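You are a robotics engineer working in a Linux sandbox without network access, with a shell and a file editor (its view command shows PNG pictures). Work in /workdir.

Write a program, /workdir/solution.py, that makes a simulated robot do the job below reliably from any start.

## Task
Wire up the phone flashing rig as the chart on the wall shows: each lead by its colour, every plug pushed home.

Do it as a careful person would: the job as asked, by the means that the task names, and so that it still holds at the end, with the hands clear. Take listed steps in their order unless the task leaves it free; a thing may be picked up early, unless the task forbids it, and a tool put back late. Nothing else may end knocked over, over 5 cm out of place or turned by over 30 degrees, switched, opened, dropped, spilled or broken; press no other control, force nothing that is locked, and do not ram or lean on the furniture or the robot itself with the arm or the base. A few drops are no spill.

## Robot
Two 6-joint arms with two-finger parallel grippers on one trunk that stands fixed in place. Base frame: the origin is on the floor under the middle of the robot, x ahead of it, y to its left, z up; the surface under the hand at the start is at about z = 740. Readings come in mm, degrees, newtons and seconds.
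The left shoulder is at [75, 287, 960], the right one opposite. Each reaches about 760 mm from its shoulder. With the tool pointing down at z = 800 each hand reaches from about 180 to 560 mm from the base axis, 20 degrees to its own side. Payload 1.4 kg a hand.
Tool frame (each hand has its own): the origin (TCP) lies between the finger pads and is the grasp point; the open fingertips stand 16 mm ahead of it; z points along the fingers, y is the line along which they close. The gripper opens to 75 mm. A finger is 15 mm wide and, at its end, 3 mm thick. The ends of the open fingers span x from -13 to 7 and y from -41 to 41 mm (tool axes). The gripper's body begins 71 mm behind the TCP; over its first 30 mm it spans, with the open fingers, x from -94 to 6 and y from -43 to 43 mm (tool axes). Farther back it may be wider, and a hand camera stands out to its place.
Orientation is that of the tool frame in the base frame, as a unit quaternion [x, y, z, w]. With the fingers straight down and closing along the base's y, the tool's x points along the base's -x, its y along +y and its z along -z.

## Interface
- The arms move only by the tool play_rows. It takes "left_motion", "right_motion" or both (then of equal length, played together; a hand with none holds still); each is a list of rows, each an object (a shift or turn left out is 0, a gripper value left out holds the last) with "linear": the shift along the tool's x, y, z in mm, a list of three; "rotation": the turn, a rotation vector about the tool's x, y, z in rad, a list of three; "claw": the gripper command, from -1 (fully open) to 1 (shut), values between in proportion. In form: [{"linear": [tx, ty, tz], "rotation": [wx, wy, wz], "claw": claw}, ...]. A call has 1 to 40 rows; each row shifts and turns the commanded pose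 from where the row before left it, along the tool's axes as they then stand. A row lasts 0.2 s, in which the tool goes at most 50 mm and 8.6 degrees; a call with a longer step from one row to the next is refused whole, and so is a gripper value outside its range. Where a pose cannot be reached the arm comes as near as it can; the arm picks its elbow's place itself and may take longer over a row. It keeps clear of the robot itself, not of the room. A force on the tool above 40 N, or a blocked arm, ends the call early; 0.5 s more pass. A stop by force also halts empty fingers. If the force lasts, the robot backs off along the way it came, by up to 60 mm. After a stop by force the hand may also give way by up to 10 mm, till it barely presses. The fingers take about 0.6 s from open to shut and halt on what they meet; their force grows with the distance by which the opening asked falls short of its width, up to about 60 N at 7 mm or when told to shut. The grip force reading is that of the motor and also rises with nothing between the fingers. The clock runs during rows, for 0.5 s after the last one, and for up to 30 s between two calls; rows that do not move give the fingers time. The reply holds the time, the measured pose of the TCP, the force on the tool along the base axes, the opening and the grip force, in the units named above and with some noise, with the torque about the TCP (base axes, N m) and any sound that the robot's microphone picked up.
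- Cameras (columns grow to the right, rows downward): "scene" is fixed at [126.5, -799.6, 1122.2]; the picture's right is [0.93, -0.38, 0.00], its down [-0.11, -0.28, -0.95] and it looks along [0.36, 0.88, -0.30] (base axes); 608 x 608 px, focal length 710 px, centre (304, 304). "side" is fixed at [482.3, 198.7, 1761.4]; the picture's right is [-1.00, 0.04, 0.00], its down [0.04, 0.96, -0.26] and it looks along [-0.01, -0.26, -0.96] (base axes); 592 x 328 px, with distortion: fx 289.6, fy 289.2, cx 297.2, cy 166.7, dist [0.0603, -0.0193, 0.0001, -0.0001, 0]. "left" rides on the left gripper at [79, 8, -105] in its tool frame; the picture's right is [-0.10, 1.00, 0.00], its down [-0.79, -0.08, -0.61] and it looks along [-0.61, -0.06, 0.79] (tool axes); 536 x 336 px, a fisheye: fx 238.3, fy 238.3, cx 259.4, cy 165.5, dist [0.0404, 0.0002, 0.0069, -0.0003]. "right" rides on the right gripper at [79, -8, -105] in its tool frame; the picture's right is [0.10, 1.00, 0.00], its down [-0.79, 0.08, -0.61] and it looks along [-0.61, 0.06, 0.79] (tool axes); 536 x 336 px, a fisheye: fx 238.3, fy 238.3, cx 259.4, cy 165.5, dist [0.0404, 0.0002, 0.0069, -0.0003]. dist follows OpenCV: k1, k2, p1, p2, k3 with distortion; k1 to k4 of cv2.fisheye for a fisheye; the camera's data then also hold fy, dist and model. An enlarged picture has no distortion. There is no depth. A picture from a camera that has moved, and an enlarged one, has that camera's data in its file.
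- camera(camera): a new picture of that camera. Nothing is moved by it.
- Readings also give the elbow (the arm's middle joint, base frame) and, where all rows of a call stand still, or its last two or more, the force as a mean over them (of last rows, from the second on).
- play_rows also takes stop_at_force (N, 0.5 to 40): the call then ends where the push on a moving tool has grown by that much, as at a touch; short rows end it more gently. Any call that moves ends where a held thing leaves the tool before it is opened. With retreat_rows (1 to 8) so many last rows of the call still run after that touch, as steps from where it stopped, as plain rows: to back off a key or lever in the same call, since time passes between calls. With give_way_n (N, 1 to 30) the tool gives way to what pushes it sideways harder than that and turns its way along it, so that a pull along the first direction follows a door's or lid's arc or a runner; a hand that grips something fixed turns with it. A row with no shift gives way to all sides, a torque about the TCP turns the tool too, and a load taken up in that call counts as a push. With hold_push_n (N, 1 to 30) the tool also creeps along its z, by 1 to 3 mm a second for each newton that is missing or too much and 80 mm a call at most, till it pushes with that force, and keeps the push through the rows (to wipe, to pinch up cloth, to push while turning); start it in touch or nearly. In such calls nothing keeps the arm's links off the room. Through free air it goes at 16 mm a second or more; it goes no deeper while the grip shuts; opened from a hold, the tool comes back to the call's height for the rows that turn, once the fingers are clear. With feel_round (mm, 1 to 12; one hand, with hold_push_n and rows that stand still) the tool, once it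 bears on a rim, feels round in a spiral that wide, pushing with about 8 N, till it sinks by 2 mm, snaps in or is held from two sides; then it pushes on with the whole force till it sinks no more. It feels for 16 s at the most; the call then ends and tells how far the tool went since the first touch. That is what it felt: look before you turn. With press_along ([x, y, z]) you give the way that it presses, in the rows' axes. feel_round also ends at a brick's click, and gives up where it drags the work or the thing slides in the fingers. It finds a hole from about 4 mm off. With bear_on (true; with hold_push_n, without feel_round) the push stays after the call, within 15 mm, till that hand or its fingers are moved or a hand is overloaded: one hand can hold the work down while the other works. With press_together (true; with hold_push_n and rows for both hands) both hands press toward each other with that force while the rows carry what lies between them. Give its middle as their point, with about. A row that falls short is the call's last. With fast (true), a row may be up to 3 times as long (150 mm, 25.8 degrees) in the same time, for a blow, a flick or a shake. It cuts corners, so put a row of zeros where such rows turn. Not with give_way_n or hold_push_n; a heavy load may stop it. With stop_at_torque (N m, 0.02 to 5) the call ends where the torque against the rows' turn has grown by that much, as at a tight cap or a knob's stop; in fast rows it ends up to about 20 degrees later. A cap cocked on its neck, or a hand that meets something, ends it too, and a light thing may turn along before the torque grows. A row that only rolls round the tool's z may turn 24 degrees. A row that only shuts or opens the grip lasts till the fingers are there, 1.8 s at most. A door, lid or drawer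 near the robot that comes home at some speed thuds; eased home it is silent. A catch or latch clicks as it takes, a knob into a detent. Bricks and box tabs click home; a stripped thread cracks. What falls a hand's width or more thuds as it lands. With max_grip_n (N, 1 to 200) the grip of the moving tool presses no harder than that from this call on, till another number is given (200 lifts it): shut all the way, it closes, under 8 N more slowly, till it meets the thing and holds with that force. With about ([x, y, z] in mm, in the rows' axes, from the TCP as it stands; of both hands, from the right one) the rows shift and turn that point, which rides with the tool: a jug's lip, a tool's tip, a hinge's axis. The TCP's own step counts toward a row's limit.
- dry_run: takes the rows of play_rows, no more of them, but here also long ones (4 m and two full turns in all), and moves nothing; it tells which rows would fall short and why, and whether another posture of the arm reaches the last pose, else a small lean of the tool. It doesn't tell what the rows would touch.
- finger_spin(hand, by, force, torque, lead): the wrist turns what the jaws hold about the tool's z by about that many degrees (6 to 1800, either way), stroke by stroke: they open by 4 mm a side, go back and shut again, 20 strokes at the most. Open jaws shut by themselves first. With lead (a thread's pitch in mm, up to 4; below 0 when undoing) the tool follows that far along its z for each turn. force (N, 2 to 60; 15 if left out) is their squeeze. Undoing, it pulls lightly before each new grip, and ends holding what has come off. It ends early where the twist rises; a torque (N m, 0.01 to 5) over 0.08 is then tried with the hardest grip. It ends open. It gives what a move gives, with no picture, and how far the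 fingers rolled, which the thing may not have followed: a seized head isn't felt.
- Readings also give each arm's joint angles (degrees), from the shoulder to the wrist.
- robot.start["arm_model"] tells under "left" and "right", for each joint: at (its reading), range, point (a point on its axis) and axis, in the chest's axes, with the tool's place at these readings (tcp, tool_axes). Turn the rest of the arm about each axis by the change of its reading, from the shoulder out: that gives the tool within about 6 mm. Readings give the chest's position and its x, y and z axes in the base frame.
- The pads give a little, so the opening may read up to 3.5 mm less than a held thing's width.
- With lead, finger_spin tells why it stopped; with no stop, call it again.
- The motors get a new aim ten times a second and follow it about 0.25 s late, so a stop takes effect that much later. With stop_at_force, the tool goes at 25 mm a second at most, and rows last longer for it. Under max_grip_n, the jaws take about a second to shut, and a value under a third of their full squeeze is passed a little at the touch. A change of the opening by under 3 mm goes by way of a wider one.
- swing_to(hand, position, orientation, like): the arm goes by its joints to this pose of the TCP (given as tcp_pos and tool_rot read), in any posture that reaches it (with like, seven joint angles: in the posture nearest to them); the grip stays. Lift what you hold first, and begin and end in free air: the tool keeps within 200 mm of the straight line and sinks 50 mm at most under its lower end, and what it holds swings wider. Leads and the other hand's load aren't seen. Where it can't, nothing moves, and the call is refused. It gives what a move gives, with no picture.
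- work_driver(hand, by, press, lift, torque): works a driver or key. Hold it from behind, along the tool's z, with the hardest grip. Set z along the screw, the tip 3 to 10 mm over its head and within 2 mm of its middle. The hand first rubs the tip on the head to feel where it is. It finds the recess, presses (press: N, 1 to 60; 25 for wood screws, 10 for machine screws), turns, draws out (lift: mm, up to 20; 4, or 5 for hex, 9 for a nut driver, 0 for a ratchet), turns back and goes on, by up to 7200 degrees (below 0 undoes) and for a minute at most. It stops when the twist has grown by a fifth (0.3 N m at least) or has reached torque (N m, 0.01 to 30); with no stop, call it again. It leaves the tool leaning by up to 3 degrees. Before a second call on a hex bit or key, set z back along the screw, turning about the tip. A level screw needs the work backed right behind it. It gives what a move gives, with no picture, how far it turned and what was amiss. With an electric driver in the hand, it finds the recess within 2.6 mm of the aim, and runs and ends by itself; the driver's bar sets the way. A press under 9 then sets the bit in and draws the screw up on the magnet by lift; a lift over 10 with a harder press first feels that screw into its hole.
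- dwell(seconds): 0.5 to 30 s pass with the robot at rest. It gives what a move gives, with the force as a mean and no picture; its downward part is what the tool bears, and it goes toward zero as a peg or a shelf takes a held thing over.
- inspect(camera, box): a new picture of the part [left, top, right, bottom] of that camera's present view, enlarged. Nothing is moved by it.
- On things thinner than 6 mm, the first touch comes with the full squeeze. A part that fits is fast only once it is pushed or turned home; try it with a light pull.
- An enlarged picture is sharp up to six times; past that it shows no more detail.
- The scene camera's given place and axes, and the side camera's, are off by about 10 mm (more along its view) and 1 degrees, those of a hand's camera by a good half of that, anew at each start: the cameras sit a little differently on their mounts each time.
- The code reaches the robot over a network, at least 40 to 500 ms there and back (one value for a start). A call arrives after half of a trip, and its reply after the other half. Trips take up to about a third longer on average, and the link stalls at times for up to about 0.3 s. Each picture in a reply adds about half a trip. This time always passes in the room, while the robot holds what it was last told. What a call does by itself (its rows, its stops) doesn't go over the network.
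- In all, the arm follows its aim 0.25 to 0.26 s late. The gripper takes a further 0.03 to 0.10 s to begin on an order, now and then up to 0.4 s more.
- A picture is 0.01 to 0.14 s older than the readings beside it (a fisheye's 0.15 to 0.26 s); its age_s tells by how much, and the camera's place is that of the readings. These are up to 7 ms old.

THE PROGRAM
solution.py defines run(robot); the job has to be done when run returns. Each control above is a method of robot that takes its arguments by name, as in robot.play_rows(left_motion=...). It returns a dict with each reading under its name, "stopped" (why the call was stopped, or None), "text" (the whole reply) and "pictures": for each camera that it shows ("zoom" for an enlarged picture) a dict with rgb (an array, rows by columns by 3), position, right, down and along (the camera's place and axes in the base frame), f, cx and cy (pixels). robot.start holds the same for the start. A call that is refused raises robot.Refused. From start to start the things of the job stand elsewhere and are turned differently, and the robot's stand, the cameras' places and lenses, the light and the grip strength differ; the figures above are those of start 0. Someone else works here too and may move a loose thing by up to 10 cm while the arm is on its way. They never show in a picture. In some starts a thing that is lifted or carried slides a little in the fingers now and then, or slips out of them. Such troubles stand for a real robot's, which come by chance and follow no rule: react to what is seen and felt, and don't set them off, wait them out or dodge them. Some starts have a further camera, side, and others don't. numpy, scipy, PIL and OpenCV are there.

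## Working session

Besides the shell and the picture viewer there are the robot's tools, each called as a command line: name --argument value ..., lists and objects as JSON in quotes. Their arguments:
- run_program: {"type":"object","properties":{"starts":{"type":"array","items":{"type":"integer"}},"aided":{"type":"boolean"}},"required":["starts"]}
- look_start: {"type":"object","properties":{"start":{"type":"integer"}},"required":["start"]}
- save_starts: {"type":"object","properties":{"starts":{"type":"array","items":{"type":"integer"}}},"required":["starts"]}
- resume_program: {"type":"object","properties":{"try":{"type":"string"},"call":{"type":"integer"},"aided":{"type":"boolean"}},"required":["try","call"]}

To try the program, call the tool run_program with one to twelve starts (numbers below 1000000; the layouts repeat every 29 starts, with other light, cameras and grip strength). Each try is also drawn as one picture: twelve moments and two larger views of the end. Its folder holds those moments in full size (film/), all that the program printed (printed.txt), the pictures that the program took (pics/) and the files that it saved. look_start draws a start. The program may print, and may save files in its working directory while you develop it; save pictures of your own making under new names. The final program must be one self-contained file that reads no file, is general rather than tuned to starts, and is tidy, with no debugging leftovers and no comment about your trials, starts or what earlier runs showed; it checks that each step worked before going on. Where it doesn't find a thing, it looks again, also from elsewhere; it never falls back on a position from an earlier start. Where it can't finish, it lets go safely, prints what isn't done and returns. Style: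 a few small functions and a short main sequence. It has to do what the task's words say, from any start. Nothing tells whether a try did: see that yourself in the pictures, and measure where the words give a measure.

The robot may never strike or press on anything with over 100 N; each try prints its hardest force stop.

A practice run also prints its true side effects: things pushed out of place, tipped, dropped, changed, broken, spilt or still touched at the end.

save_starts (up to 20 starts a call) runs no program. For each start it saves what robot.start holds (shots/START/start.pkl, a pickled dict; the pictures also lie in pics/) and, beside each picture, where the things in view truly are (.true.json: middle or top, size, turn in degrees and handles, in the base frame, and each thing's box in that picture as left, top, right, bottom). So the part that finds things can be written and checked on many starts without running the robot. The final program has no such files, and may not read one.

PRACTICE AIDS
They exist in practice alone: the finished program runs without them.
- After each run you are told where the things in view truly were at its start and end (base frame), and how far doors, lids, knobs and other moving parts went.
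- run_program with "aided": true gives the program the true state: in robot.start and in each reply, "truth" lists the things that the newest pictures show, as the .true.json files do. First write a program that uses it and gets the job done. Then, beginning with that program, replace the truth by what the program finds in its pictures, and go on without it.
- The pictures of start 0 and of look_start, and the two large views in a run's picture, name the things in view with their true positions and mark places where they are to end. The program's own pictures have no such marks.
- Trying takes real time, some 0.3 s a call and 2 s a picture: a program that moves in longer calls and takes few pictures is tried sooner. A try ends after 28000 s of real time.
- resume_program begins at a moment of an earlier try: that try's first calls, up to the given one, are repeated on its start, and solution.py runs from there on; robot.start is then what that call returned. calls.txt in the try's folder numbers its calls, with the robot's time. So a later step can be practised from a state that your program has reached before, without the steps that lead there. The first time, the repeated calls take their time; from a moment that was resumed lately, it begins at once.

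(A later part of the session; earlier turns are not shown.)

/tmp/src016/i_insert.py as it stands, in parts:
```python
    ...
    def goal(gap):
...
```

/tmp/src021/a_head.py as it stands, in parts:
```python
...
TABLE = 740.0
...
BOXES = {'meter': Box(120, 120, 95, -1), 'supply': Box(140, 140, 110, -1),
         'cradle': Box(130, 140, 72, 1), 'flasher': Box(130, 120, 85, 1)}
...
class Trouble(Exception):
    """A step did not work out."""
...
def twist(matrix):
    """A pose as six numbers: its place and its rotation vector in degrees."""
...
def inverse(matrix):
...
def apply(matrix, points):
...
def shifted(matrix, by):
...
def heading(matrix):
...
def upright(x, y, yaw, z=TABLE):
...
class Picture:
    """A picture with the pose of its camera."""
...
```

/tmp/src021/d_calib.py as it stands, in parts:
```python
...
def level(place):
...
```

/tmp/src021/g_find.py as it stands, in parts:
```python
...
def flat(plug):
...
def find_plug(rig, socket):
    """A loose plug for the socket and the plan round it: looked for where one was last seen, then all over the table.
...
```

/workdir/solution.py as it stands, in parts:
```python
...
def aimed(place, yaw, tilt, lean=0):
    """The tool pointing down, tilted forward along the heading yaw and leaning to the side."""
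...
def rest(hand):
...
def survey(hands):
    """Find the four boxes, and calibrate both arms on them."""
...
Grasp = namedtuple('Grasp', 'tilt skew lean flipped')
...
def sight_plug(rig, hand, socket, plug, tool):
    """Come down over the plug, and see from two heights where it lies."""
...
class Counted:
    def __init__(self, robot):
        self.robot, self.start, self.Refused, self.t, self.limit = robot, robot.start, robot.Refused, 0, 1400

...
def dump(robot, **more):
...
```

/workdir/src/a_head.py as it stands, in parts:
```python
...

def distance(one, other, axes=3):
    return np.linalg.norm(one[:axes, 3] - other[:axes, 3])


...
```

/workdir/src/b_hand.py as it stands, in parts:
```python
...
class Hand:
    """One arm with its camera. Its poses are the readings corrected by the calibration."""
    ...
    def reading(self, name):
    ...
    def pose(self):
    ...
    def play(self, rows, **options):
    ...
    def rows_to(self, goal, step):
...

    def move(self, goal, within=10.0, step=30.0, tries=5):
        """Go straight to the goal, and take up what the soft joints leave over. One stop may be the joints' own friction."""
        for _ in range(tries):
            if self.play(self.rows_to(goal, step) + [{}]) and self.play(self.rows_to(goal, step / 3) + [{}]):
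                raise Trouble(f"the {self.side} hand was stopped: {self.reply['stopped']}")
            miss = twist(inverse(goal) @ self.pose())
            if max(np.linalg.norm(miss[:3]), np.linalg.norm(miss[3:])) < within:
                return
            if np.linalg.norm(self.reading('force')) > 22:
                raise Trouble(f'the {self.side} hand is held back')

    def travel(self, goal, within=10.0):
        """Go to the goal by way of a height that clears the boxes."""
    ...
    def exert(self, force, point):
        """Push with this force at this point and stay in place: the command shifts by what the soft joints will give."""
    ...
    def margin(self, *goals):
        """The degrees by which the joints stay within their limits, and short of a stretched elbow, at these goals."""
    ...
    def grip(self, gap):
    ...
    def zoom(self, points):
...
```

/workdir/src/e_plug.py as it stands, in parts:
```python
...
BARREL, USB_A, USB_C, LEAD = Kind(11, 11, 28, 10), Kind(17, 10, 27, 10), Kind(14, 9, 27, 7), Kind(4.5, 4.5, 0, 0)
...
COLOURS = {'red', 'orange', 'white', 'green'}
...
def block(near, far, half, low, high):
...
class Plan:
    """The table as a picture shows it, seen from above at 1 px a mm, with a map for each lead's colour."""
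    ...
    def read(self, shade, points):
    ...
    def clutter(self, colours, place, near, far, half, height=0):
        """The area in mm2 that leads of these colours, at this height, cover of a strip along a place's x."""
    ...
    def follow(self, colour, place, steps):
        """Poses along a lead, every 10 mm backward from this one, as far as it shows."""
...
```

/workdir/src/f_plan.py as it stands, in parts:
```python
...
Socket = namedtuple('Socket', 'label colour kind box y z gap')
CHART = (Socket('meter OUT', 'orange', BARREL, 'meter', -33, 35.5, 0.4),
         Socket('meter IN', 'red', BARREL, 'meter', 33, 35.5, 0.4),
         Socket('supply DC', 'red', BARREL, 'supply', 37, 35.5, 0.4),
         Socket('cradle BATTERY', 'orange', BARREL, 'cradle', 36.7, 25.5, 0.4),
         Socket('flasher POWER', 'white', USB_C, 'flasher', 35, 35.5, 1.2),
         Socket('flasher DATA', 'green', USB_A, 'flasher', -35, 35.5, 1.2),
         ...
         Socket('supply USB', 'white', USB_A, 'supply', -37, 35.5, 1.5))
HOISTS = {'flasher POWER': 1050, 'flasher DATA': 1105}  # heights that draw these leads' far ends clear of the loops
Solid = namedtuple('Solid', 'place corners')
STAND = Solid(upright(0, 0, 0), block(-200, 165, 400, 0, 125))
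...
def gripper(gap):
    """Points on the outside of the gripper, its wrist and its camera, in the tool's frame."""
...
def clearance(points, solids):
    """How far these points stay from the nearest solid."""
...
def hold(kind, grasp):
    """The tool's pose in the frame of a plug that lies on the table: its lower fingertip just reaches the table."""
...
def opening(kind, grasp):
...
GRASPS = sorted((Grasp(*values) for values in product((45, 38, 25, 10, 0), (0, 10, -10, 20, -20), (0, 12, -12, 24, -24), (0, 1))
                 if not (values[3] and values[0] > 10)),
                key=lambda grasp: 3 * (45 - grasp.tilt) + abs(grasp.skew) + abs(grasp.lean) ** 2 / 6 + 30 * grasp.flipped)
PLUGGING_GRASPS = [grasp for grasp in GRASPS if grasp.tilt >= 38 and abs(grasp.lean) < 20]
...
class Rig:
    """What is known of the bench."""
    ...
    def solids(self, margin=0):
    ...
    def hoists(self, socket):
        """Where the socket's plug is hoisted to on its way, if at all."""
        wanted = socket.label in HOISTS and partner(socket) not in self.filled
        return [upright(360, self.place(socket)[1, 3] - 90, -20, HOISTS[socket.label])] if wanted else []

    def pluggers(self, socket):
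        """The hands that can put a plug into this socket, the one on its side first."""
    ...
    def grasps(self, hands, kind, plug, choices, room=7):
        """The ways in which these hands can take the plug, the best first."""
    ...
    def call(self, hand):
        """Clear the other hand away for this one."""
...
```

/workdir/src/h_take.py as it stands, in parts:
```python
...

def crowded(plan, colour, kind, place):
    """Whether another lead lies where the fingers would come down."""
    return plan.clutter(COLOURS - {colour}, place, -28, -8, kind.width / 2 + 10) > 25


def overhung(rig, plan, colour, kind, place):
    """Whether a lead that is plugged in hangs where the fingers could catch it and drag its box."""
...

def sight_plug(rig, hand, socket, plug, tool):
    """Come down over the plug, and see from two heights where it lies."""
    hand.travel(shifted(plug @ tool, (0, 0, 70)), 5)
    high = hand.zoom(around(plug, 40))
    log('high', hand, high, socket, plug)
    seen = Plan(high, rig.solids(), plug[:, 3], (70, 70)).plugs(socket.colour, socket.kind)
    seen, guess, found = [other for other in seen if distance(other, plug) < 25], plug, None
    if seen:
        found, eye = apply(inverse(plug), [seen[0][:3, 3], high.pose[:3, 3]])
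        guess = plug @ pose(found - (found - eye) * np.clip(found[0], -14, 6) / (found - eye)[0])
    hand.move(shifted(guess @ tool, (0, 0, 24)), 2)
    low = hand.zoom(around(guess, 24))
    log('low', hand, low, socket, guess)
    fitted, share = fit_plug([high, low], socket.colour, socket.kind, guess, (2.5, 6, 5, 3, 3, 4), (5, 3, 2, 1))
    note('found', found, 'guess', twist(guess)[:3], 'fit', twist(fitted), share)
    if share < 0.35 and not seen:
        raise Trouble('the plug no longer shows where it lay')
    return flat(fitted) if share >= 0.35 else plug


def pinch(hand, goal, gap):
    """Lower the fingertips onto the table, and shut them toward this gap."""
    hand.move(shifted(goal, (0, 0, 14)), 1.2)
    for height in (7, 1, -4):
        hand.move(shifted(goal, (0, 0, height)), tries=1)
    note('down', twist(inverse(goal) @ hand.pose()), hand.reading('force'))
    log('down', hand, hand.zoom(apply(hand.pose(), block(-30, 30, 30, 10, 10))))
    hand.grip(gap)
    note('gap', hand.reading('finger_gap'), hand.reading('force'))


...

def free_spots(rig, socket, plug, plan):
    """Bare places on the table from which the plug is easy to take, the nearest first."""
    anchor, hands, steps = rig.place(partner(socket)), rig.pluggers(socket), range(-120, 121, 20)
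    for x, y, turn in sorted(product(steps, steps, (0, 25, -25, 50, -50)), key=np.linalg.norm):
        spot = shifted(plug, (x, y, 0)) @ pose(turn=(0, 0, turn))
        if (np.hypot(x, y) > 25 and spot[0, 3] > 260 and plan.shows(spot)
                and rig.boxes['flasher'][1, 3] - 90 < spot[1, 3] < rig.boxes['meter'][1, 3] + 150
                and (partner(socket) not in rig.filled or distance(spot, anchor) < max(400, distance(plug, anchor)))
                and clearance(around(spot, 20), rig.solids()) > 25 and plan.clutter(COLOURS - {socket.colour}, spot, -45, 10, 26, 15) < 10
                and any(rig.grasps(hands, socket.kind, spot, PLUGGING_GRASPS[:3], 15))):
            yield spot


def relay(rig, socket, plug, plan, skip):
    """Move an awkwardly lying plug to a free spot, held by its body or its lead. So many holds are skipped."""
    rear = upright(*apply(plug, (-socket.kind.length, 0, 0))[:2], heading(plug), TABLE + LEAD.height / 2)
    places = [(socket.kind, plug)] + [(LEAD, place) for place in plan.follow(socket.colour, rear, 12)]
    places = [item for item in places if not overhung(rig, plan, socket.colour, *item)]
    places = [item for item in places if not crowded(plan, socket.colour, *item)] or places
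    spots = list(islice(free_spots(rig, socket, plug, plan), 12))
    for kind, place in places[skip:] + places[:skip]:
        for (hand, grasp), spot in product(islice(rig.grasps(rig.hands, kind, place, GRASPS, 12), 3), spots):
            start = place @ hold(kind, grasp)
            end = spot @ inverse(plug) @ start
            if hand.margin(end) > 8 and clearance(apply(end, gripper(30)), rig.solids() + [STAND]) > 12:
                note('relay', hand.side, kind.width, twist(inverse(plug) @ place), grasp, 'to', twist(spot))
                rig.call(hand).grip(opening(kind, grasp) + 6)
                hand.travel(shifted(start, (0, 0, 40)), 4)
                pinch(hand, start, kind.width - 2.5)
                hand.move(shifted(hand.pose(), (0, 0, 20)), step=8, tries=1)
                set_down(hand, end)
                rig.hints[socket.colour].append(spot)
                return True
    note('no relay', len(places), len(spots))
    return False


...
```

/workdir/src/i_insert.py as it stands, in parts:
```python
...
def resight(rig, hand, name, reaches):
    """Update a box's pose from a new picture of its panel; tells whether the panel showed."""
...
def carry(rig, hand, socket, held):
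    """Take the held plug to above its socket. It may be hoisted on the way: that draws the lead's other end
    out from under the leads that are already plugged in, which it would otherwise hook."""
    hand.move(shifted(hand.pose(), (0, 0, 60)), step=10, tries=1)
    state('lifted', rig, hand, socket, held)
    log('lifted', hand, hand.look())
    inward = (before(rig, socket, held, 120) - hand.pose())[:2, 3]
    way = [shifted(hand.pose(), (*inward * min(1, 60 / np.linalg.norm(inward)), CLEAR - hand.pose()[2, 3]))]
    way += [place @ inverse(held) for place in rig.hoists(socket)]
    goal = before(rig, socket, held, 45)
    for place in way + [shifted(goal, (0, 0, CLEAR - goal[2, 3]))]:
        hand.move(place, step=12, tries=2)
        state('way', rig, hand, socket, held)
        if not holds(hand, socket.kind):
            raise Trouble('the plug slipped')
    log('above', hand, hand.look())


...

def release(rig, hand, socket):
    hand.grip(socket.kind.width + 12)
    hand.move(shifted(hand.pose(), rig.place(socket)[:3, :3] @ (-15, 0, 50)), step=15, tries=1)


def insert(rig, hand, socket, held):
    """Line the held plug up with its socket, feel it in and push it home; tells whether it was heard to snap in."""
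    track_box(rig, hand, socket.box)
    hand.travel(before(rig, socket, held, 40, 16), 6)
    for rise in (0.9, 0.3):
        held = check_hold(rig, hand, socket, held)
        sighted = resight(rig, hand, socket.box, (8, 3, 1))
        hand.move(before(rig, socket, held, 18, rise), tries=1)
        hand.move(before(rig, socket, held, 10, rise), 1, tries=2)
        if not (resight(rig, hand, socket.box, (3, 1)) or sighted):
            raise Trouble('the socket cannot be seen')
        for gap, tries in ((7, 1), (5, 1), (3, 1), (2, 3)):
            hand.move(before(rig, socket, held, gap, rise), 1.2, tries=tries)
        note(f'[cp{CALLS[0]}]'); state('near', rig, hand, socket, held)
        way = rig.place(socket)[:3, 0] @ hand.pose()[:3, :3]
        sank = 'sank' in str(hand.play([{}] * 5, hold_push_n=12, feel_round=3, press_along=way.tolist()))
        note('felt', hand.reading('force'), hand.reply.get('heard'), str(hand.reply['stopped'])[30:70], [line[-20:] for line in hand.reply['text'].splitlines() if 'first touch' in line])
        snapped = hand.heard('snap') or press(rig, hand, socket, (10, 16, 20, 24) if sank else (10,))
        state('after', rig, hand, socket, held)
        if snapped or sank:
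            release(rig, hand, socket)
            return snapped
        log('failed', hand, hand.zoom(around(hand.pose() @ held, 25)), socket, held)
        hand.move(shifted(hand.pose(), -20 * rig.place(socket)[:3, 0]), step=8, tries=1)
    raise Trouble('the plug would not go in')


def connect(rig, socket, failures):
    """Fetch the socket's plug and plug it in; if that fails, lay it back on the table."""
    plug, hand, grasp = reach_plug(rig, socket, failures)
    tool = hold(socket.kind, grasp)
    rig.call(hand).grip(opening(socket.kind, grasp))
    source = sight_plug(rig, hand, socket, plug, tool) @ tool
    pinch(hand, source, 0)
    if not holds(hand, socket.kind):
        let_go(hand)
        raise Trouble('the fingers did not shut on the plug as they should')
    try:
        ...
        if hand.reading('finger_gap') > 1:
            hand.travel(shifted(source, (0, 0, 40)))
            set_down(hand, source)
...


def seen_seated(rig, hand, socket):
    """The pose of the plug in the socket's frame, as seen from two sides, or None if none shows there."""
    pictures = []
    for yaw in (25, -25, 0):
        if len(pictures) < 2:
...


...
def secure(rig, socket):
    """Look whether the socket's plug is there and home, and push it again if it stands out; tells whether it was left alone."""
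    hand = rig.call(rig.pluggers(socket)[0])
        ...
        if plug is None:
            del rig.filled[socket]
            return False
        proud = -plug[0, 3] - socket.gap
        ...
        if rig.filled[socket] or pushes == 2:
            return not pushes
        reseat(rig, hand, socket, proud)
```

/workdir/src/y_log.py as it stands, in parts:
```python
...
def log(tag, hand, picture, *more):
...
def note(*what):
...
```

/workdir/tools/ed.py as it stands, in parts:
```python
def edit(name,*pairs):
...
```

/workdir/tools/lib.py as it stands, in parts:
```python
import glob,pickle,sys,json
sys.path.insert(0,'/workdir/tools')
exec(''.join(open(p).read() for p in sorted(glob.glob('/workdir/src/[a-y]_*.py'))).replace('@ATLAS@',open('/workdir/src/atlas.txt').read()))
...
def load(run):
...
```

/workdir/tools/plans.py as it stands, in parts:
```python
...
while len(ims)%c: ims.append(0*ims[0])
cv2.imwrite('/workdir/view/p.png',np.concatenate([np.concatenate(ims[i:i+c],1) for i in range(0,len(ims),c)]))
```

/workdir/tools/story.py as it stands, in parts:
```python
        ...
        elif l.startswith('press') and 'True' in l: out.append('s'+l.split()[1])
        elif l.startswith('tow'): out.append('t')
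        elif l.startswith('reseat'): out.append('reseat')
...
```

```bash
cd /workdir && cp -r src /tmp/src022 && cat tools/ed.py && python3 - <<'EOF'
import sys; sys.path.insert(0,'tools')
from ed import *
edit('a_head',('''def distance(one, other, axes=3):''','''def raised(tool, height):
    """The tool's pose so far above this one. Fingers that lean to the side are drawn up along their lean."""
    up = (0, 0, 1) - tool[2, 1] * tool[:3, 1]
    return shifted(tool, height * up / up[2])


def distance(one, other, axes=3):'''))
edit('b_hand',('''    def move(self, goal, within=10.0, step=30.0, tries=5):
        """Go straight to the goal, and take up what the soft joints leave over. One stop may be the joints' own friction."""
        for _ in range(tries):
            if self.play(self.rows_to(goal, step) + [{}]) and self.play(self.rows_to(goal, step / 3) + [{}]):
                raise Trouble(f"the {self.side} hand was stopped: {self.reply['stopped']}")
''','''    def head_for(self, goal, step):
        """One straight move. It goes on slowly where something slid in the fingers, and after a first stop by force."""
        stops = []
        while stop := self.play(self.rows_to(goal, min(step, 10) if stops else step) + [{}]):
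            stops.append(stop)
            if len(stops) > 8 or sum('left the tool' not in why for why in stops) > 1:
                raise Trouble(f'the {self.side} hand was stopped: {stop}')

    def move(self, goal, within=10.0, step=30.0, tries=5):
        """Go straight to the goal, and take up what the soft joints leave over."""
        for _ in range(tries):
            self.head_for(goal, step)
'''))
edit('f_plan',('''HOISTS = {'flasher POWER': 1050, 'flasher DATA': 1105}  # heights that draw these leads' far ends clear of the loops''',
'''HOISTS = {'flasher POWER': (-130, -90, 275), 'flasher DATA': (-70, -90, 330)}  # from the socket'''),
('''        return [upright(360, self.place(socket)[1, 3] - 90, -20, HOISTS[socket.label])] if wanted else []''',
'''        return [pose(self.place(socket)[:3, 3] + HOISTS[socket.label], (0, 0, -20))] if wanted else []'''))
s=open('src/h_take.py').read()
a=s.index('def crowded'); b=s.index('def sight_plug')
s=s[:a]+'''def crowded(plan, colour, kind, place):
    """Whether another lead lies or hangs where the fingers would come down."""
    return any(plan.clutter(COLOURS - {colour}, place, -34, -6, kind.width / 2 + 9, height) > 25 for height in (0, 15, 30))


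'''+s[b:]
s=s.replace('hand.travel(shifted(plug @ tool, (0, 0, 70)), 5)','hand.travel(raised(plug @ tool, 70), 5)').replace('hand.move(shifted(guess @ tool, (0, 0, 24)), 2)','hand.move(raised(guess @ tool, 24), 2)')
a=s.index('def pinch'); b=s.index('def free_spots')
s=s[:a]+'''def part_leads(hand, goal, height):
    """Come down with shut fingers to this height and open them there, so that no other lead gets between them."""
    gap = hand.reading('finger_gap')
    hand.move(raised(goal, 45), 4)
    hand.grip(0)
    hand.move(raised(goal, height + 10), 2)
    hand.move(raised(goal, height), 1.2, tries=3)
    note('part', twist(inverse(goal) @ hand.pose()), hand.reading('force'))
    log('part', hand, hand.zoom(apply(hand.pose(), block(-30, 30, 30, 10, 10))))
    hand.grip(gap)


def pinch(hand, goal, gap):
    """Lower the fingertips lightly onto the table, and shut them toward this gap."""
    hand.move(raised(goal, 13), 1.2)
    for height in (7, 1, -4):
        hand.move(raised(goal, height), tries=1)
    note('down', twist(inverse(goal) @ hand.pose()), hand.reading('force'))
    if hand.reading('force')[2] > 8:
        hand.exert(np.array([0, 0, -4]), goal[:3, 3])
        note('eased', twist(inverse(goal) @ hand.pose()), hand.reading('force'))
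    log('down', hand, hand.zoom(apply(hand.pose(), block(-30, 30, 30, 10, 10))))
    hand.grip(gap)
    note('gap', hand.reading('finger_gap'), hand.reading('force'))


def let_go(hand):
    hand.grip(min(75, hand.reading('finger_gap') + 14))
    hand.move(raised(hand.pose(), 50), step=10, tries=1)


def set_down(hand, goal):
    hand.move(raised(goal, 22), 4, 15, 3)
    hand.move(raised(goal, 10), tries=1)
    hand.move(goal, 3, tries=2)
    let_go(hand)


'''+s[b:]
a=s.index('def relay')
s=s[:a]+'''def relays(rig, socket, plug, plan, skip):
    """Ways to move a plug to a free spot, held by its body or by its lead, the best first. So many holds are put last."""
    rear = upright(*apply(plug, (-socket.kind.length, 0, 0))[:2], heading(plug), TABLE + LEAD.height / 2)
    places = [(socket.kind, plug)] + [(LEAD, place) for place in plan.follow(socket.colour, rear, 14)]
    places = [item for item in places if not crowded(plan, socket.colour, *item)] or places
    spots = list(islice(free_spots(rig, socket, plug, plan), 12))
    for room, (kind, place) in product((12, 3), places[skip:] + places[:skip]):
        for (hand, grasp), spot in product(islice(rig.grasps(rig.hands, kind, place, GRASPS, room), 3), spots):
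            start = place @ hold(kind, grasp)
            end = spot @ inverse(plug) @ start
            if hand.margin(end) > 8 and clearance(apply(end, gripper(30)), rig.solids() + [STAND]) > 12:
                note('relay', hand.side, kind.width, twist(inverse(plug) @ place), grasp, 'to', twist(spot), room)
                yield hand, (opening(kind, grasp) + room / 2, 0.7 * kind.width), start, end, spot
    note('no relay', len(places), len(spots))


def relay(rig, socket, plug, plan, skip):
    """Move a plug that lies awkwardly; tells whether there was a way to."""
    for hand, (wide, narrow), start, end, spot in relays(rig, socket, plug, plan, skip):
        rig.call(hand).grip(wide)
        hand.travel(raised(start, 60), 4)
        pinch(hand, start, narrow)
        hand.move(raised(hand.pose(), 20), step=8, tries=1)
        set_down(hand, end)
        rig.hints[socket.colour].append(spot)
        return True
    return False


def reach_plug(rig, socket, failures):
    """The plug for this socket, a hand and a grasp for it, and whether other leads are in the way.
    A plug that cannot be taken where it lies, or has given trouble there, is moved first."""
    for moves in range(4):
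        plug, plan = find_plug(rig, socket)
        way = next(rig.grasps(rig.pluggers(socket), socket.kind, plug, PLUGGING_GRASPS), None)
        hemmed = crowded(plan, socket.colour, socket.kind, plug)
        awkward = way is None or not moves and failures + hemmed >= 2
        note('way', way and (way[0].side, tuple(way[1])), 'clutter', plan.clutter(COLOURS - {socket.colour}, plug, -28, -8, socket.kind.width / 2 + 7), 'over', hemmed)
        if not (awkward and moves < 3 and relay(rig, socket, plug, plan, 2 * (moves + max(failures - 1, 0)))):
            break
    if way is None:
        raise Trouble('its plug lies out of reach')
    return plug, *way, hemmed
'''
open('src/h_take.py','w').write(s)
edit('i_insert',('hand.move(shifted(hand.pose(), (0, 0, 60)), step=10, tries=1)','hand.move(raised(hand.pose(), 60), step=10, tries=1)'),
('''def release(rig''','''def entered(rig, hand, socket, held):
    """Whether the held plug shows to be caught in its socket."""
    seen = resight(rig, hand, socket.box, (8, 3, 1))
    x, y, z = apply(inverse(rig.place(socket)) @ hand.pose() @ held, (-17, 0, 0))
    note('entered', seen, x + 17 + socket.kind.tip, y, z)
    return seen and x + 17 + socket.kind.tip > 1.5 and np.hypot(y, z) < 4


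def release(rig'''),
('if snapped or sank:','if snapped or sank or entered(rig, hand, socket, held):'),
('plug, hand, grasp = reach_plug(rig, socket, failures)','plug, hand, grasp, hemmed = reach_plug(rig, socket, failures)'),
('''    pinch(hand, source, 0)
''','''    if hemmed:
        part_leads(hand, source, socket.kind.height + 2)
    pinch(hand, source, 0)
'''),
('hand.travel(shifted(source, (0, 0, 40)))','hand.travel(raised(source, 60))'),
('''        raise


def seen_seated''','''        raise
    if not rig.filled[socket]:
        secure(rig, socket)


def seen_seated'''),
('''and push it again if it stands out; tells whether it was left alone."""''','''and push it again if it stands out."""'''),
('''            del rig.filled[socket]
            return False''','''            del rig.filled[socket]
            return'''),('return not pushes','return'))
edit('f_plan',("'meter', -33, 35.5, 0.4)","'meter', -33, 35.5, 0.6)"),("36.7, 25.5, 0.4)","36.7, 25.5, 0.7)"))
EOF
cat > tools/replan.py <<'EOF'
# replan.py run label nth : plan a relay offline
import sys; sys.path.insert(0,'/workdir/tools')
from lib import *
import lib, time
lib.note=lambda *a: print(*a)
n=int(sys.argv[1].split('_')[1]); D=load(sys.argv[1]); L=D['log']
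class R: start=D['start']
hands=Hand(R,'left'),Hand(R,'right')
for h,(m,o) in zip(hands,D['cal']): h.mount,h.offsets=m,o
sock=[s for s in CHART if s.label.endswith(sys.argv[2])][0]
idx=[i for i,e in enumerate(L) if e['tag']=='examine' and e['more'][0]==sock.label and e['more'][1] is not None and L[i+1]['tag']!='examine']
i=idx[int(sys.argv[3])]; plug=flat(L[i]['more'][1]); o=[e for e in L[:i] if e['tag']=='over'][-1]
boxes={k:level([e for e in L[:i] if e['tag'] in('panel','sight') and e['more'][0]==k and e['more'][1] is not None][-1]['more'][1]) for k in BOXES}
rig=Rig(hands,boxes); rig.filled={s:True for s in CHART[:CHART.index(sock)]}
pic=Picture(o['data'],o['pose']); plan=Plan(pic,rig.solids(6),(400,pic.pose[1,3]),(220,220))
print(twist(plug),{k:twist(v)[[0,1,5]] for k,v in boxes.items()}); t=time.time()
print(next(lib.relays(rig,sock,plug,plan,0),None) is not None,time.time()-t)
cv2.imwrite('/workdir/view/p.png',np.concatenate([plan.rgb[...,::-1],plan.rgb[...,::-1]*plan.seen[...,None]],0).transpose(1,0,2)[::-1,::-1])
EOF
python3 tools/replan.py 022_7 POWER 0
```

```text
def edit(name,*pairs):
    p=f'/workdir/src/{name}.py'; s=open(p).read()
    for a,b in pairs:
        assert s.count(a)==1,(name,a,s.count(a))
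        s=s.replace(a,b)
    open(p,'w').write(s)
def between(name,a,b):
    s=open(f'/workdir/src/{name}.py').read(); i=s.index(a); return s[i:s.index(b,i) if b else None]
[529.6 -69.2 744.   -0.   -0.  -92.6] {'meter': array([576.5, 185.7,  -2.2]), 'supply': array([534.3,  11.4,   7.4]), 'cradle': array([ 542.4, -166.2,   -3.5]), 'flasher': array([ 538.7, -331.8,   -9.3])}
no relay 1 12
False 2.190944194793701
```

View /workdir/view/p.png

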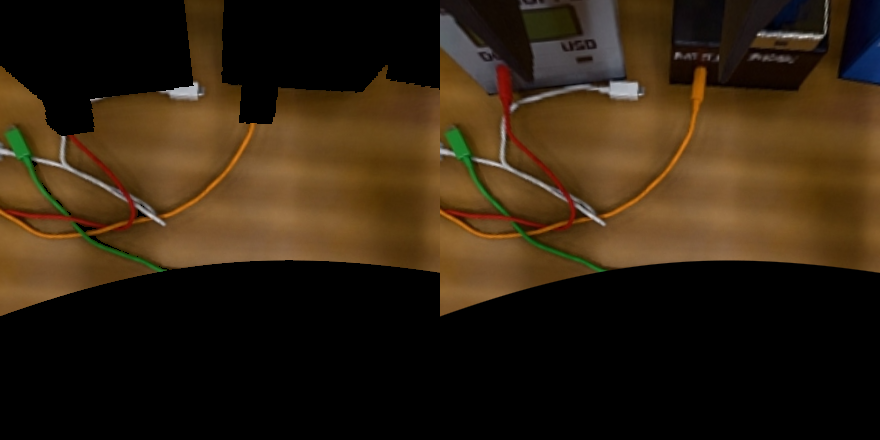

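```bash
cd /workdir && cat tools/build.py; ls . dev 2>/dev/null | head -60
```

```text
import sys,glob
parts=sorted(glob.glob('/workdir/src/[a-y]_*.py'))
if len(sys.argv)>1: parts=[p for p in parts if 'main' not in p or '+main' in sys.argv]+[a for a in sys.argv[1:] if a[0]!='+']
s=''.join(open(p).read() for p in parts).replace('@ATLAS@',open('/workdir/src/atlas.txt').read())
open('/workdir/solution.py','w').write(s)
.:
pics
runs
shots
solution.py
src
start0
tools
view
```

```bash
cd /workdir && mkdir -p dev && cat > dev/drag.py <<'EOF'


def run(robot):
    robot = Counted(robot)
    hands = Hand(robot, 'left'), Hand(robot, 'right')
    rig = Rig(hands, survey(hands))
    try:
        for socket in (CHART[4], CHART[5], CHART[3], CHART[0]):
            try:
                plug, plan = find_plug(rig, socket)
                for tilt, force in ((0, 3), (25, 6)):
                    note('=====', socket.label, tilt, force, twist(plug))
                    lean = 24 * np.sign(plug[0, 1])
                    ways = list(rig.grasps(hands, socket.kind, plug, [Grasp(tilt, 0, l, 0) for l in (lean, lean / 2)]))
                    if not ways:
                        note('no way'); continue
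                    hand, grasp = ways[0]
                    tool = hold(socket.kind, grasp)
                    rig.call(hand).grip(30)
                    plug = sight_plug(rig, hand, socket, plug, tool)
                    goal = plug @ aimed((-14, 0, socket.kind.height / 2), 0, grasp.tilt, grasp.lean) @ pose((-min(6, tilt / 2), 0, -16))
                    hand.grip(0)
                    hand.move(raised(goal, 10), 1.2)
                    for h in (5, 1, -2):
                        hand.move(raised(goal, h), tries=1)
                    note('down', grasp, twist(inverse(goal) @ hand.pose()), hand.reading('force'))
                    hand.exert(np.array([0, 0, -force]), goal[:3, 3])
                    note('pressed', twist(inverse(goal) @ hand.pose()), hand.reading('force'))
                    log('down', hand, hand.zoom(apply(hand.pose(), block(-30, 30, 30, 10, 10))))
                    start = hand.pose()
                    hand.move(shifted(start, (-30, 0, 0)), step=4, tries=1)
                    note('dragged', (hand.pose() - start)[:3, 3], hand.reading('force'))
                    log('down', hand, hand.zoom(apply(hand.pose(), block(-30, 30, 30, 10, 10))))
                    hand.move(raised(hand.pose(), 40), tries=1)
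                    new, plan = find_plug(rig, socket)
                    note('RESULT', socket.label, tilt, force, (new - plug)[:3, 3], heading(new) - heading(plug))
                    plug = new
            except Trouble as trouble:
                note('TROUBLE', trouble)
                for hand in hands: rest(hand)
    finally:
        dump(robot, cal=[(h.mount, h.offsets) for h in hands])
EOF
cp solution.py /tmp/solution022.py; python3 tools/build.py dev/drag.py
```

```text
(no output)
```

run_program --starts '[0,2,26]'

```text
start 0: the program ran to its end; ended at 399 s after 243 calls; force stops 0; side effects: none; picture: runs/023_start0/film.png
truly, at the start (base frame, mm): red lead middle [422.0, 3.0, 743.0]; red plug middle [410.0, 248.0, 745.0], turned 2.0 degrees; red plug middle [437.0, -243.0, 745.0], turned -179.0 degrees; orange lead middle [330.0, 87.0, 742.0]; orange plug middle [336.0, 334.0, 745.0], turned -1.0 degrees; orange plug middle [328.0, -160.0, 745.0], turned 179.0 degrees; white lead middle [404.0, -100.0, 742.0]; white plug middle [426.0, 145.0, 745.0], turned -9.0 degrees; white plug middle [394.0, -345.0, 744.0], turned 178.0 degrees; green lead middle [304.0, -5.0, 743.0]; green plug middle [338.0, 238.0, 746.0], turned -13.0 degrees; green plug middle [279.0, -251.0, 745.0], turned 174.0 degrees; phone cradle middle [546.0, -128.0, 776.0], turned -86.0 degrees; bench supply middle [559.0, 35.0, 795.0], turned -90.0 degrees; flashing unit middle [550.0, -313.0, 783.0], turned -107.0 degrees; current meter middle [560.0, 186.0, 788.0], turned -86.0 degrees
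truly, at the end (base frame, mm): red lead middle [422.0, 3.0, 743.0]; red plug middle [410.0, 248.0, 745.0], turned 2.0 degrees; red plug middle [437.0, -243.0, 745.0], turned -179.0 degrees; orange lead middle [329.0, 88.0, 742.0]; orange plug middle [332.0, 334.0, 746.0], turned 0.0 degrees; orange plug middle [326.0, -160.0, 746.0], turned 179.0 degrees; white lead middle [400.0, -100.0, 742.0]; white plug middle [426.0, 145.0, 745.0], turned -9.0 degrees; white plug middle [380.0, -345.0, 744.0], turned 175.0 degrees; green lead middle [291.0, 9.0, 743.0]; green plug middle [339.0, 248.0, 745.0], turned -14.0 degrees; green plug middle [275.0, -236.0, 745.0], turned -175.0 degrees; flashing unit middle [550.0, -313.0, 783.0], turned -107.0 degrees; current meter middle [560.0, 186.0, 788.0], turned -86.0 degrees; phone cradle middle [546.0, -128.0, 776.0], turned -86.0 degrees; bench supply middle [559.0, 35.0, 795.0], turned -90.0 degrees

start 2: the program ran to its end; ended at 406 s after 269 calls; force stops 0; side effects: none; picture: runs/023_start2/film.png
truly, at the start (base frame, mm): red lead middle [427.0, 95.0, 742.0]; red plug middle [421.0, 342.0, 745.0], turned 1.0 degrees; red plug middle [434.0, -151.0, 745.0], turned -179.0 degrees; orange lead middle [342.0, 151.0, 742.0]; orange plug middle [315.0, 396.0, 745.0], turned 7.0 degrees; orange plug middle [372.0, -94.0, 745.0], turned -173.0 degrees; white lead middle [416.0, -15.0, 742.0]; white plug middle [409.0, 231.0, 745.0], turned 1.0 degrees; white plug middle [421.0, -260.0, 744.0], turned -179.0 degrees; green lead middle [317.0, -15.0, 742.0]; green plug middle [301.0, 230.0, 744.0], turned 4.0 degrees; green plug middle [332.0, -261.0, 745.0], turned -176.0 degrees;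 bench supply middle [538.0, 143.0, 795.0], turned -85.0 degrees; phone cradle middle [559.0, -40.0, 776.0], turned -90.0 degrees; current meter middle [560.0, 297.0, 788.0], turned -89.0 degrees; flashing unit middle [551.0, -190.0, 783.0], turned -90.0 degrees
truly, at the end (base frame, mm): red lead middle [427.0, 95.0, 742.0]; red plug middle [421.0, 342.0, 745.0], turned 1.0 degrees; red plug middle [434.0, -151.0, 745.0], turned -179.0 degrees; orange lead middle [341.0, 152.0, 742.0]; orange plug middle [313.0, 397.0, 745.0], turned 6.0 degrees; orange plug middle [372.0, -93.0, 746.0], turned -172.0 degrees; white lead middle [413.0, -16.0, 742.0]; white plug middle [409.0, 231.0, 745.0], turned 1.0 degrees; white plug middle [405.0, -260.0, 744.0], turned 178.0 degrees; green lead middle [312.0, -15.0, 742.0]; green plug middle [301.0, 230.0, 744.0], turned 4.0 degrees; green plug middle [300.0, -260.0, 745.0], turned 173.0 degrees; current meter middle [560.0, 297.0, 788.0], turned -89.0 degrees; flashing unit middle [551.0, -190.0, 783.0], turned -90.0 degrees; bench supply middle [538.0, 143.0, 795.0], turned -85.0 degrees; phone cradle middle [559.0, -40.0, 776.0], turned -90.0 degrees

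start 26: the program ran to its end; ended at 435 s after 264 calls; force stops 0; side effects: none; picture: runs/023_start26/film.png
truly, at the start (base frame, mm): red lead middle [480.0, 167.0, 742.0]; red plug middle [473.0, 413.0, 745.0], turned 2.0 degrees; red plug middle [487.0, -80.0, 745.0], turned -178.0 degrees; orange lead middle [373.0, 202.0, 743.0]; orange plug middle [402.0, 446.0, 745.0], turned 0.0 degrees; orange plug middle [343.0, -43.0, 745.0], turned 173.0 degrees; white lead middle [402.0, 135.0, 743.0]; white plug middle [358.0, 374.0, 745.0], turned 10.0 degrees; white plug middle [457.0, -99.0, 746.0], turned -174.0 degrees; green lead middle [435.0, 18.0, 743.0]; green plug middle [405.0, 257.0, 744.0], turned 21.0 degrees; green plug middle [460.0, -227.0, 745.0], turned -173.0 degrees; bench supply middle [601.0, 181.0, 795.0], turned -96.0 degrees; current meter middle [590.0, 343.0, 788.0], turned -85.0 degrees; flashing unit middle [582.0, -145.0, 783.0], turned -86.0 degrees; phone cradle middle [594.0, 10.0, 776.0], turned -90.0 degrees
truly, at the end (base frame, mm): red lead middle [480.0, 167.0, 742.0]; red plug middle [473.0, 413.0, 745.0], turned 2.0 degrees; red plug middle [487.0, -80.0, 745.0], turned -178.0 degrees; orange lead middle [372.0, 202.0, 743.0]; orange plug middle [401.0, 447.0, 746.0], turned -4.0 degrees; orange plug middle [342.0, -43.0, 746.0], turned 175.0 degrees; white lead middle [402.0, 134.0, 742.0]; white plug middle [358.0, 374.0, 745.0], turned 10.0 degrees; white plug middle [455.0, -102.0, 744.0], turned -173.0 degrees; green lead middle [429.0, 16.0, 743.0]; green plug middle [405.0, 258.0, 744.0], turned 17.0 degrees; green plug middle [441.0, -230.0, 745.0], turned -176.0 degrees;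 current meter middle [590.0, 343.0, 788.0], turned -85.0 degrees; bench supply middle [601.0, 181.0, 795.0], turned -96.0 degrees; flashing unit middle [582.0, -145.0, 783.0], turned -86.0 degrees
```

```bash
cd /workdir && for n in 0 2 26; do grep -E "down|pressed|dragged|RESULT|TROUBLE|no way" runs/023_start$n/notes.txt | sed -E 's/\[[0-9]+ [a-z]+\] //g; s/ +/ /g; s/Grasp.tilt=//; s/skew=0, //; s/, flipped=0//; s/np.float64//' | tr '\n' ' ' | sed 's/down/\ndown/g' | cut -c1-260; echo; done; grep -o "\[[0-9]* down\]" runs/023_start2/notes.txt | tr '\n' ' '
```

```text
down 0, lean=(24.0)) [-0.4 1.7 2.4 -0.3 -0.1 -0.2] [-0.7, -0.8, 0.7] pressed [-1.9 -3.4 3.7 0.8 -0.7 0. ] [-0.7, -0.5, 3.3] dragged [-38.1 2. -6. ] [-0.6, 0.6, 1.0] examine right [(0.83, 14), (0.47, 17)] [ 386. -357.8 743.1 1.7 -1.9 -91.5] RESULT flasher POWER
down 25, lean=(24.0)) [ 0.6 0.2 1.3 -0.1 0. 0.1] [-1.8, 0.6, 1.2] pressed [ 1.7 -1.6 1.7 0.4 0.2 -0.4] [-0.2, -0.6, 6.1] dragged [-41.9 1.8 -7.2] [2.2, -0.1, 1.0] examine right [(0.83, 14), (0.47, 17)] [ 378.7 -357.6 743.2 1.7 -1.9 -93.5] RESULT flasher POWER 
down 0, lean=(12.0)) [-0.3 -0.2 1.5 -0.2 0. -0.1] [0.2, -0.3, 2.0] pressed [-1.9 -2.7 3. 0.5 -0.7 -0. ] [-0.8, -0.1, 1.3] dragged [-30.6 -0.8 -0.6] [1.3, -0.7, -0.7] examine right [(0.5, 14), (0.8, 17)] [ 275.6 -262.7 744.5 0.5 -0.7 -94.4] RESULT flasher DATA 
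down 25, lean=(24.0)) [-0.2 1.1 0.4 -0.1 -0.1 -0.1] [-0.8, 1.6, 0.3] pressed [ 0.6 -1.5 1.4 0.2 -0. 0.1] [-0.6, 1.7, 3.9] dragged [ 0. -0. 0.1] [-0.3, 1.1, 5.0] examine right [(0.5, 14), (0.81, 17)] [ 273.4 -258.5 745.3 0. -1.3 -95.4] RESULT flasher DATA 25 6 
down 25, lean=(24.0)) [-0.5 0.8 0.7 -0.2 -0.1 0.1] [-1.0, 2.0, 1.1] pressed [ 0.8 -3.8 1.1 0.8 0.3 0.2] [0.2, -3.0, 5.5] dragged [-23.3 7. -9.6] [2.2, -3.4, 2.0] examine right [(0.91, 11)] [ 321.5 -169.1 745.8 -0.6 -0. -89.3] RESULT cradle BATTERY 25 6 [-2.2 2
down 0, lean=(-24.0)) [-0.4 -0.3 2.4 -0.2 0.3 0.1] [-1.1, -0.5, 1.5] pressed [ 4.3 10.1 2.6 -2. 0.9 0. ] [-0.4, -0.5, 1.2] dragged [-32.9 -0.8 -2.2] [1.0, 0.3, -1.1] examine left [(0.93, 11)] [317.2 355.9 745.8 0.5 0. 90.3] RESULT meter OUT 0 3 [ 2. 0.6 -3.6] 
down 25, lean=(-24.0)) [ 1.3 -1.6 1.9 -0.1 0.1 -0.3] [-1.0, 0.9, 1.3] pressed [ 0.4 2. 2.2 -0.9 -0.1 -0. ] [0.4, -0.2, 7.5] dragged [-50.2 -0.7 -8.1] [1.2, -1.7, -1.4] examine left [(0.93, 11)] [316.2 356. 745.7 0.5 0. 91.2] RESULT meter OUT 25 6 [-0.1 -0.2 -1


down 0, lean=(24.0)) [ 0.2 0.5 2.5 0.1 -0. 0.2] [-0.8, -0.6, 0.6] pressed [-1.2 -5.1 4. 1.5 -0.2 0.2] [2.7, -0.4, 1.4] dragged [-41.9 -0.5 -7.1] [0.9, 0.4, -0.3] examine right [(0.83, 14), (0.48, 17)] [ 410.8 -284. 743. 2. -2.1 -90. ] RESULT flasher POWER 0 3 
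down 25, lean=(24.0)) [ 1.2 3.5 1. -0.5 0.1 0.4] [0.4, 0.8, 1.2] pressed [ 3. 0.4 2.6 -0.1 0.3 0.1] [-0.6, -1.5, 4.1] dragged [-42.7 -1.9 -7.1] [1.2, 0.6, 1.8] examine right [(0.83, 14), (0.56, 17)] [ 394.9 -283.2 744. 1.5 -3.2 -93.1] RESULT flasher POWER 25 6
down 0, lean=(24.0)) [-0. 0.5 1.8 -0. 0. 0. ] [-0.7, 0.0, 0.7] pressed [-0.2 -2.3 2.7 0.6 -0. -0.1] [0.6, -0.5, 1.8] dragged [-39.6 0. -4.3] [-0.8, 1.7, 2.5] examine right [(0.5, 14), (0.8, 17)] [ 311. -281.4 745. 0.2 -1.3 -91.2] RESULT flasher DATA 0 3 [-8.8 
down 25, lean=(12.0)) [ 1.2 0.9 2.1 -0.1 0.1 0.4] [0.3, 0.0, -0.2] pressed [2.2 0.1 2.7 0.2 0.1 0.1] [-0.5, -0.2, 5.1] dragged [-23.3 3.2 0.3] [2.1, 0.1, 2.2] examine right [(0.47, 14), (0.81, 17)] [ 287.8 -280.2 745.3 0. -1.9 -97.9] RESULT flasher DATA 25 6 [
down 0, lean=(24.0)) [ 1. -0.4 2.8 0.1 0.3 0.5] [-2.0, 5.2, 1.6] pressed [ 36.2 -11.7 8.3 3.4 8. 2.7] [0.3, -1.2, 0.3] dragged [-20.2 0.2 -0.1] [0.9, 0.7, 2.0] examine right [(0.93, 11)] [ 367. -111.1 745.7 -0.7 -0. -84.3] RESULT cradle BATTERY 0 3 [ 0.1 2. -9
down 25, lean=(24.0)) [-2.7 2.4 1.3 -0.5 -0.6 -0.3] [-0.3, -0.1, 1.2] pressed [-2.4 0.2 2.9 -0.4 -0.7 -0. ] [0.6, -0.1, 5.7] dragged [-26.4 6.3 -9.5] [3.4, -1.2, 1.3] examine right [(0.94, 11)] [ 366. -112.3 745.7 -0.3 0.4 -82.8] RESULT cradle BATTERY 25 6 [-2
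down 0, lean=(-24.0)) [-0.5 -1.3 1.6 0.3 -0. -0.2] [-1.2, 0.6, 1.1] pressed [ 1.3 11.5 3.3 -2.3 -0.2 -0.3] [0.0, -0.8, 1.7] dragged [-31.5 -0.1 -1.5] [1.3, 0.8, -0.5] examine left [(0.93, 11)] [310. 410.5 745.7 0.5 0. 94.9] RESULT meter OUT 0 3 [ 1.7 -1.3 -3.7
down 25, lean=(-24.0)) [ 0.4 -0.4 2.1 -0.1 0.2 -0. ] [-1.5, -1.0, 1.0] pressed [ 6.2 23.8 1. -4.2 1.4 2.2] [-0.2, -0.3, 5.3] dragged [-25.4 -0.6 -0. ] [2.8, -0.2, -0.1] examine left [(0.93, 11)] [310.4 410.2 745.8 0.5 0. 94.9] RESULT meter OUT 25 6 [ 1.2 -0.4 


down 0, lean=(24.0)) [ 0.3 -0.4 1.4 -0.2 -0.1 0.1] [-1.5, 0.1, 0.8] pressed [ 0.4 -4.2 3. 1.2 -0.3 -0.4] [-0.4, 0.0, 3.8] dragged [-37.2 -4.2 -8. ] [1.7, -0.2, -1.0] examine right [(0.83, 14), (0.46, 17)] [ 466.5 -117.3 742.9 1.3 -0.8 -81. ] RESULT flasher POW
down 25, lean=(24.0)) [-1.1 0.9 0.5 -0.2 -0.3 -0.1] [-0.5, -0.2, 0.3] pressed [-0.2 -2.5 2.7 0.4 -0.3 -0. ] [0.7, 0.4, 6.7] dragged [-25.4 1.3 -7.8] [3.3, -2.7, 2.2] examine right [(0.7, 14), (0.46, 17)] [ 462.7 -118.5 742.8 1.3 -0.8 -82.3] RESULT flasher POWE
down 0, lean=(24.0)) [-0.3 -0.6 2.2 -0. -0.2 0.2] [-1.0, 0.5, 0.8] pressed [-0.2 -1.8 2.6 0.4 -0.1 0.1] [-1.3, -0.2, 2.4] dragged [-40.1 0.8 -9.4] [1.0, 0.0, -0.4] examine right [(0.5, 14), (0.72, 17)] [ 457. -244.8 744.8 0.7 -0.7 -83.6] RESULT flasher DATA 0 
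down 25, lean=(24.0)) [ 0.3 -0.6 1.7 0.2 -0.1 0.1] [-1.6, -0.3, 0.9] pressed [ 0.3 -1.9 2.5 0.5 -0. -0.5] [1.1, 0.1, 5.5] dragged [-40. -4.6 -9. ] [2.5, 0.6, 1.4] examine right [(0.5, 14), (0.8, 17)] [ 448.4 -248. 744. 0.9 -0.6 -84.9] RESULT flasher DATA 25 6 
down 0, lean=(24.0)) [-0.9 0.6 2.8 0.1 -0.1 -0. ] [-1.0, 2.3, 0.2] pressed [ 16.4 -15.6 8.5 3.5 3.3 1.4] [-0.3, -0.6, 1.4] dragged [-23.4 -1. 0.3] [2.6, -2.6, -0.1] examine right [(0.93, 11)] [345.8 -57.6 745.6 -0.4 0.2 -96.7] RESULT cradle BATTERY 0 3 [ 5.1 1
down 25, lean=(24.0)) [ 1.1 0.8 2.1 -0.1 -0.1 -0. ] [-1.6, 1.0, 0.1] pressed [ 1.4 -3.9 2.9 0.8 -0.1 -0.2] [-0.4, -1.5, 8.4] dragged [-29.9 10. -9.1] [2.9, -1.9, 2.1] examine right [(0.93, 11)] [344.8 -57.7 745.7 -0.5 0.1 -94.6] RESULT cradle BATTERY 25 6 [ 1.
down 0, lean=(-24.0)) [ 0.1 0.7 2.5 -0.2 0.1 -0. ] [-0.5, -0.8, 0.5] pressed [ 8. 13.3 5.9 -2.5 1.4 -0.4] [-1.0, 0.0, 0.2] dragged [-31.6 -0.1 -2. ] [0.9, 1.2, -0.6] examine left [(0.92, 11)] [399.9 466.5 745.7 -0.2 0.5 86.7] RESULT meter OUT 0 3 [ 1.1 -1.8 -3
down 25, lean=(-24.0)) [ 0.7 0.5 1.1 -0.2 0.1 -0.2] [-1.2, -0.8, 0.5] pressed [ 8.7 21.1 2.2 -4.2 0.8 1.1] [-2.8, 1.1, 6.4] dragged [-24.1 -1.6 0.2] [1.3, -0.4, 0.6] examine left [(0.91, 11)] [399.1 467. 745.7 -0.2 0.4 86.1] RESULT meter OUT 25 6 [-1.4 0.3 -1.

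[26 down] [27 down] [32 down] [33 down] [40 down] [41 down] [46 down] [47 down] [55 down] [56 down] [62 down] [63 down] [72 down] [73 down] [78 down] [79 down] 
```

```bash
cd /workdir && python3 - <<'EOF'
import sys; sys.path.insert(0,'tools')
from ed import *
edit('h_take',("        hand.exert(np.array([0, 0, -4]), goal[:3, 3])\n","        hand.move(raised(hand.pose(), 2.5), tries=1)\n"))
edit('y_log',("robot.Refused, 0, 1400","robot.Refused, 0, 1500"))
EOF
sed -i "s/        elif l.startswith('tow'): out.append('t')/        elif l.startswith('part'): out.append('p')\n        elif l.startswith('entered'): out.append('ent('+','.join(l.split()[1:])+')')/" tools/story.py
python3 tools/build.py && python3 -m pyflakes solution.py 2>/dev/null | head; python3 -c "import solution"
```

```text
(no output)
```

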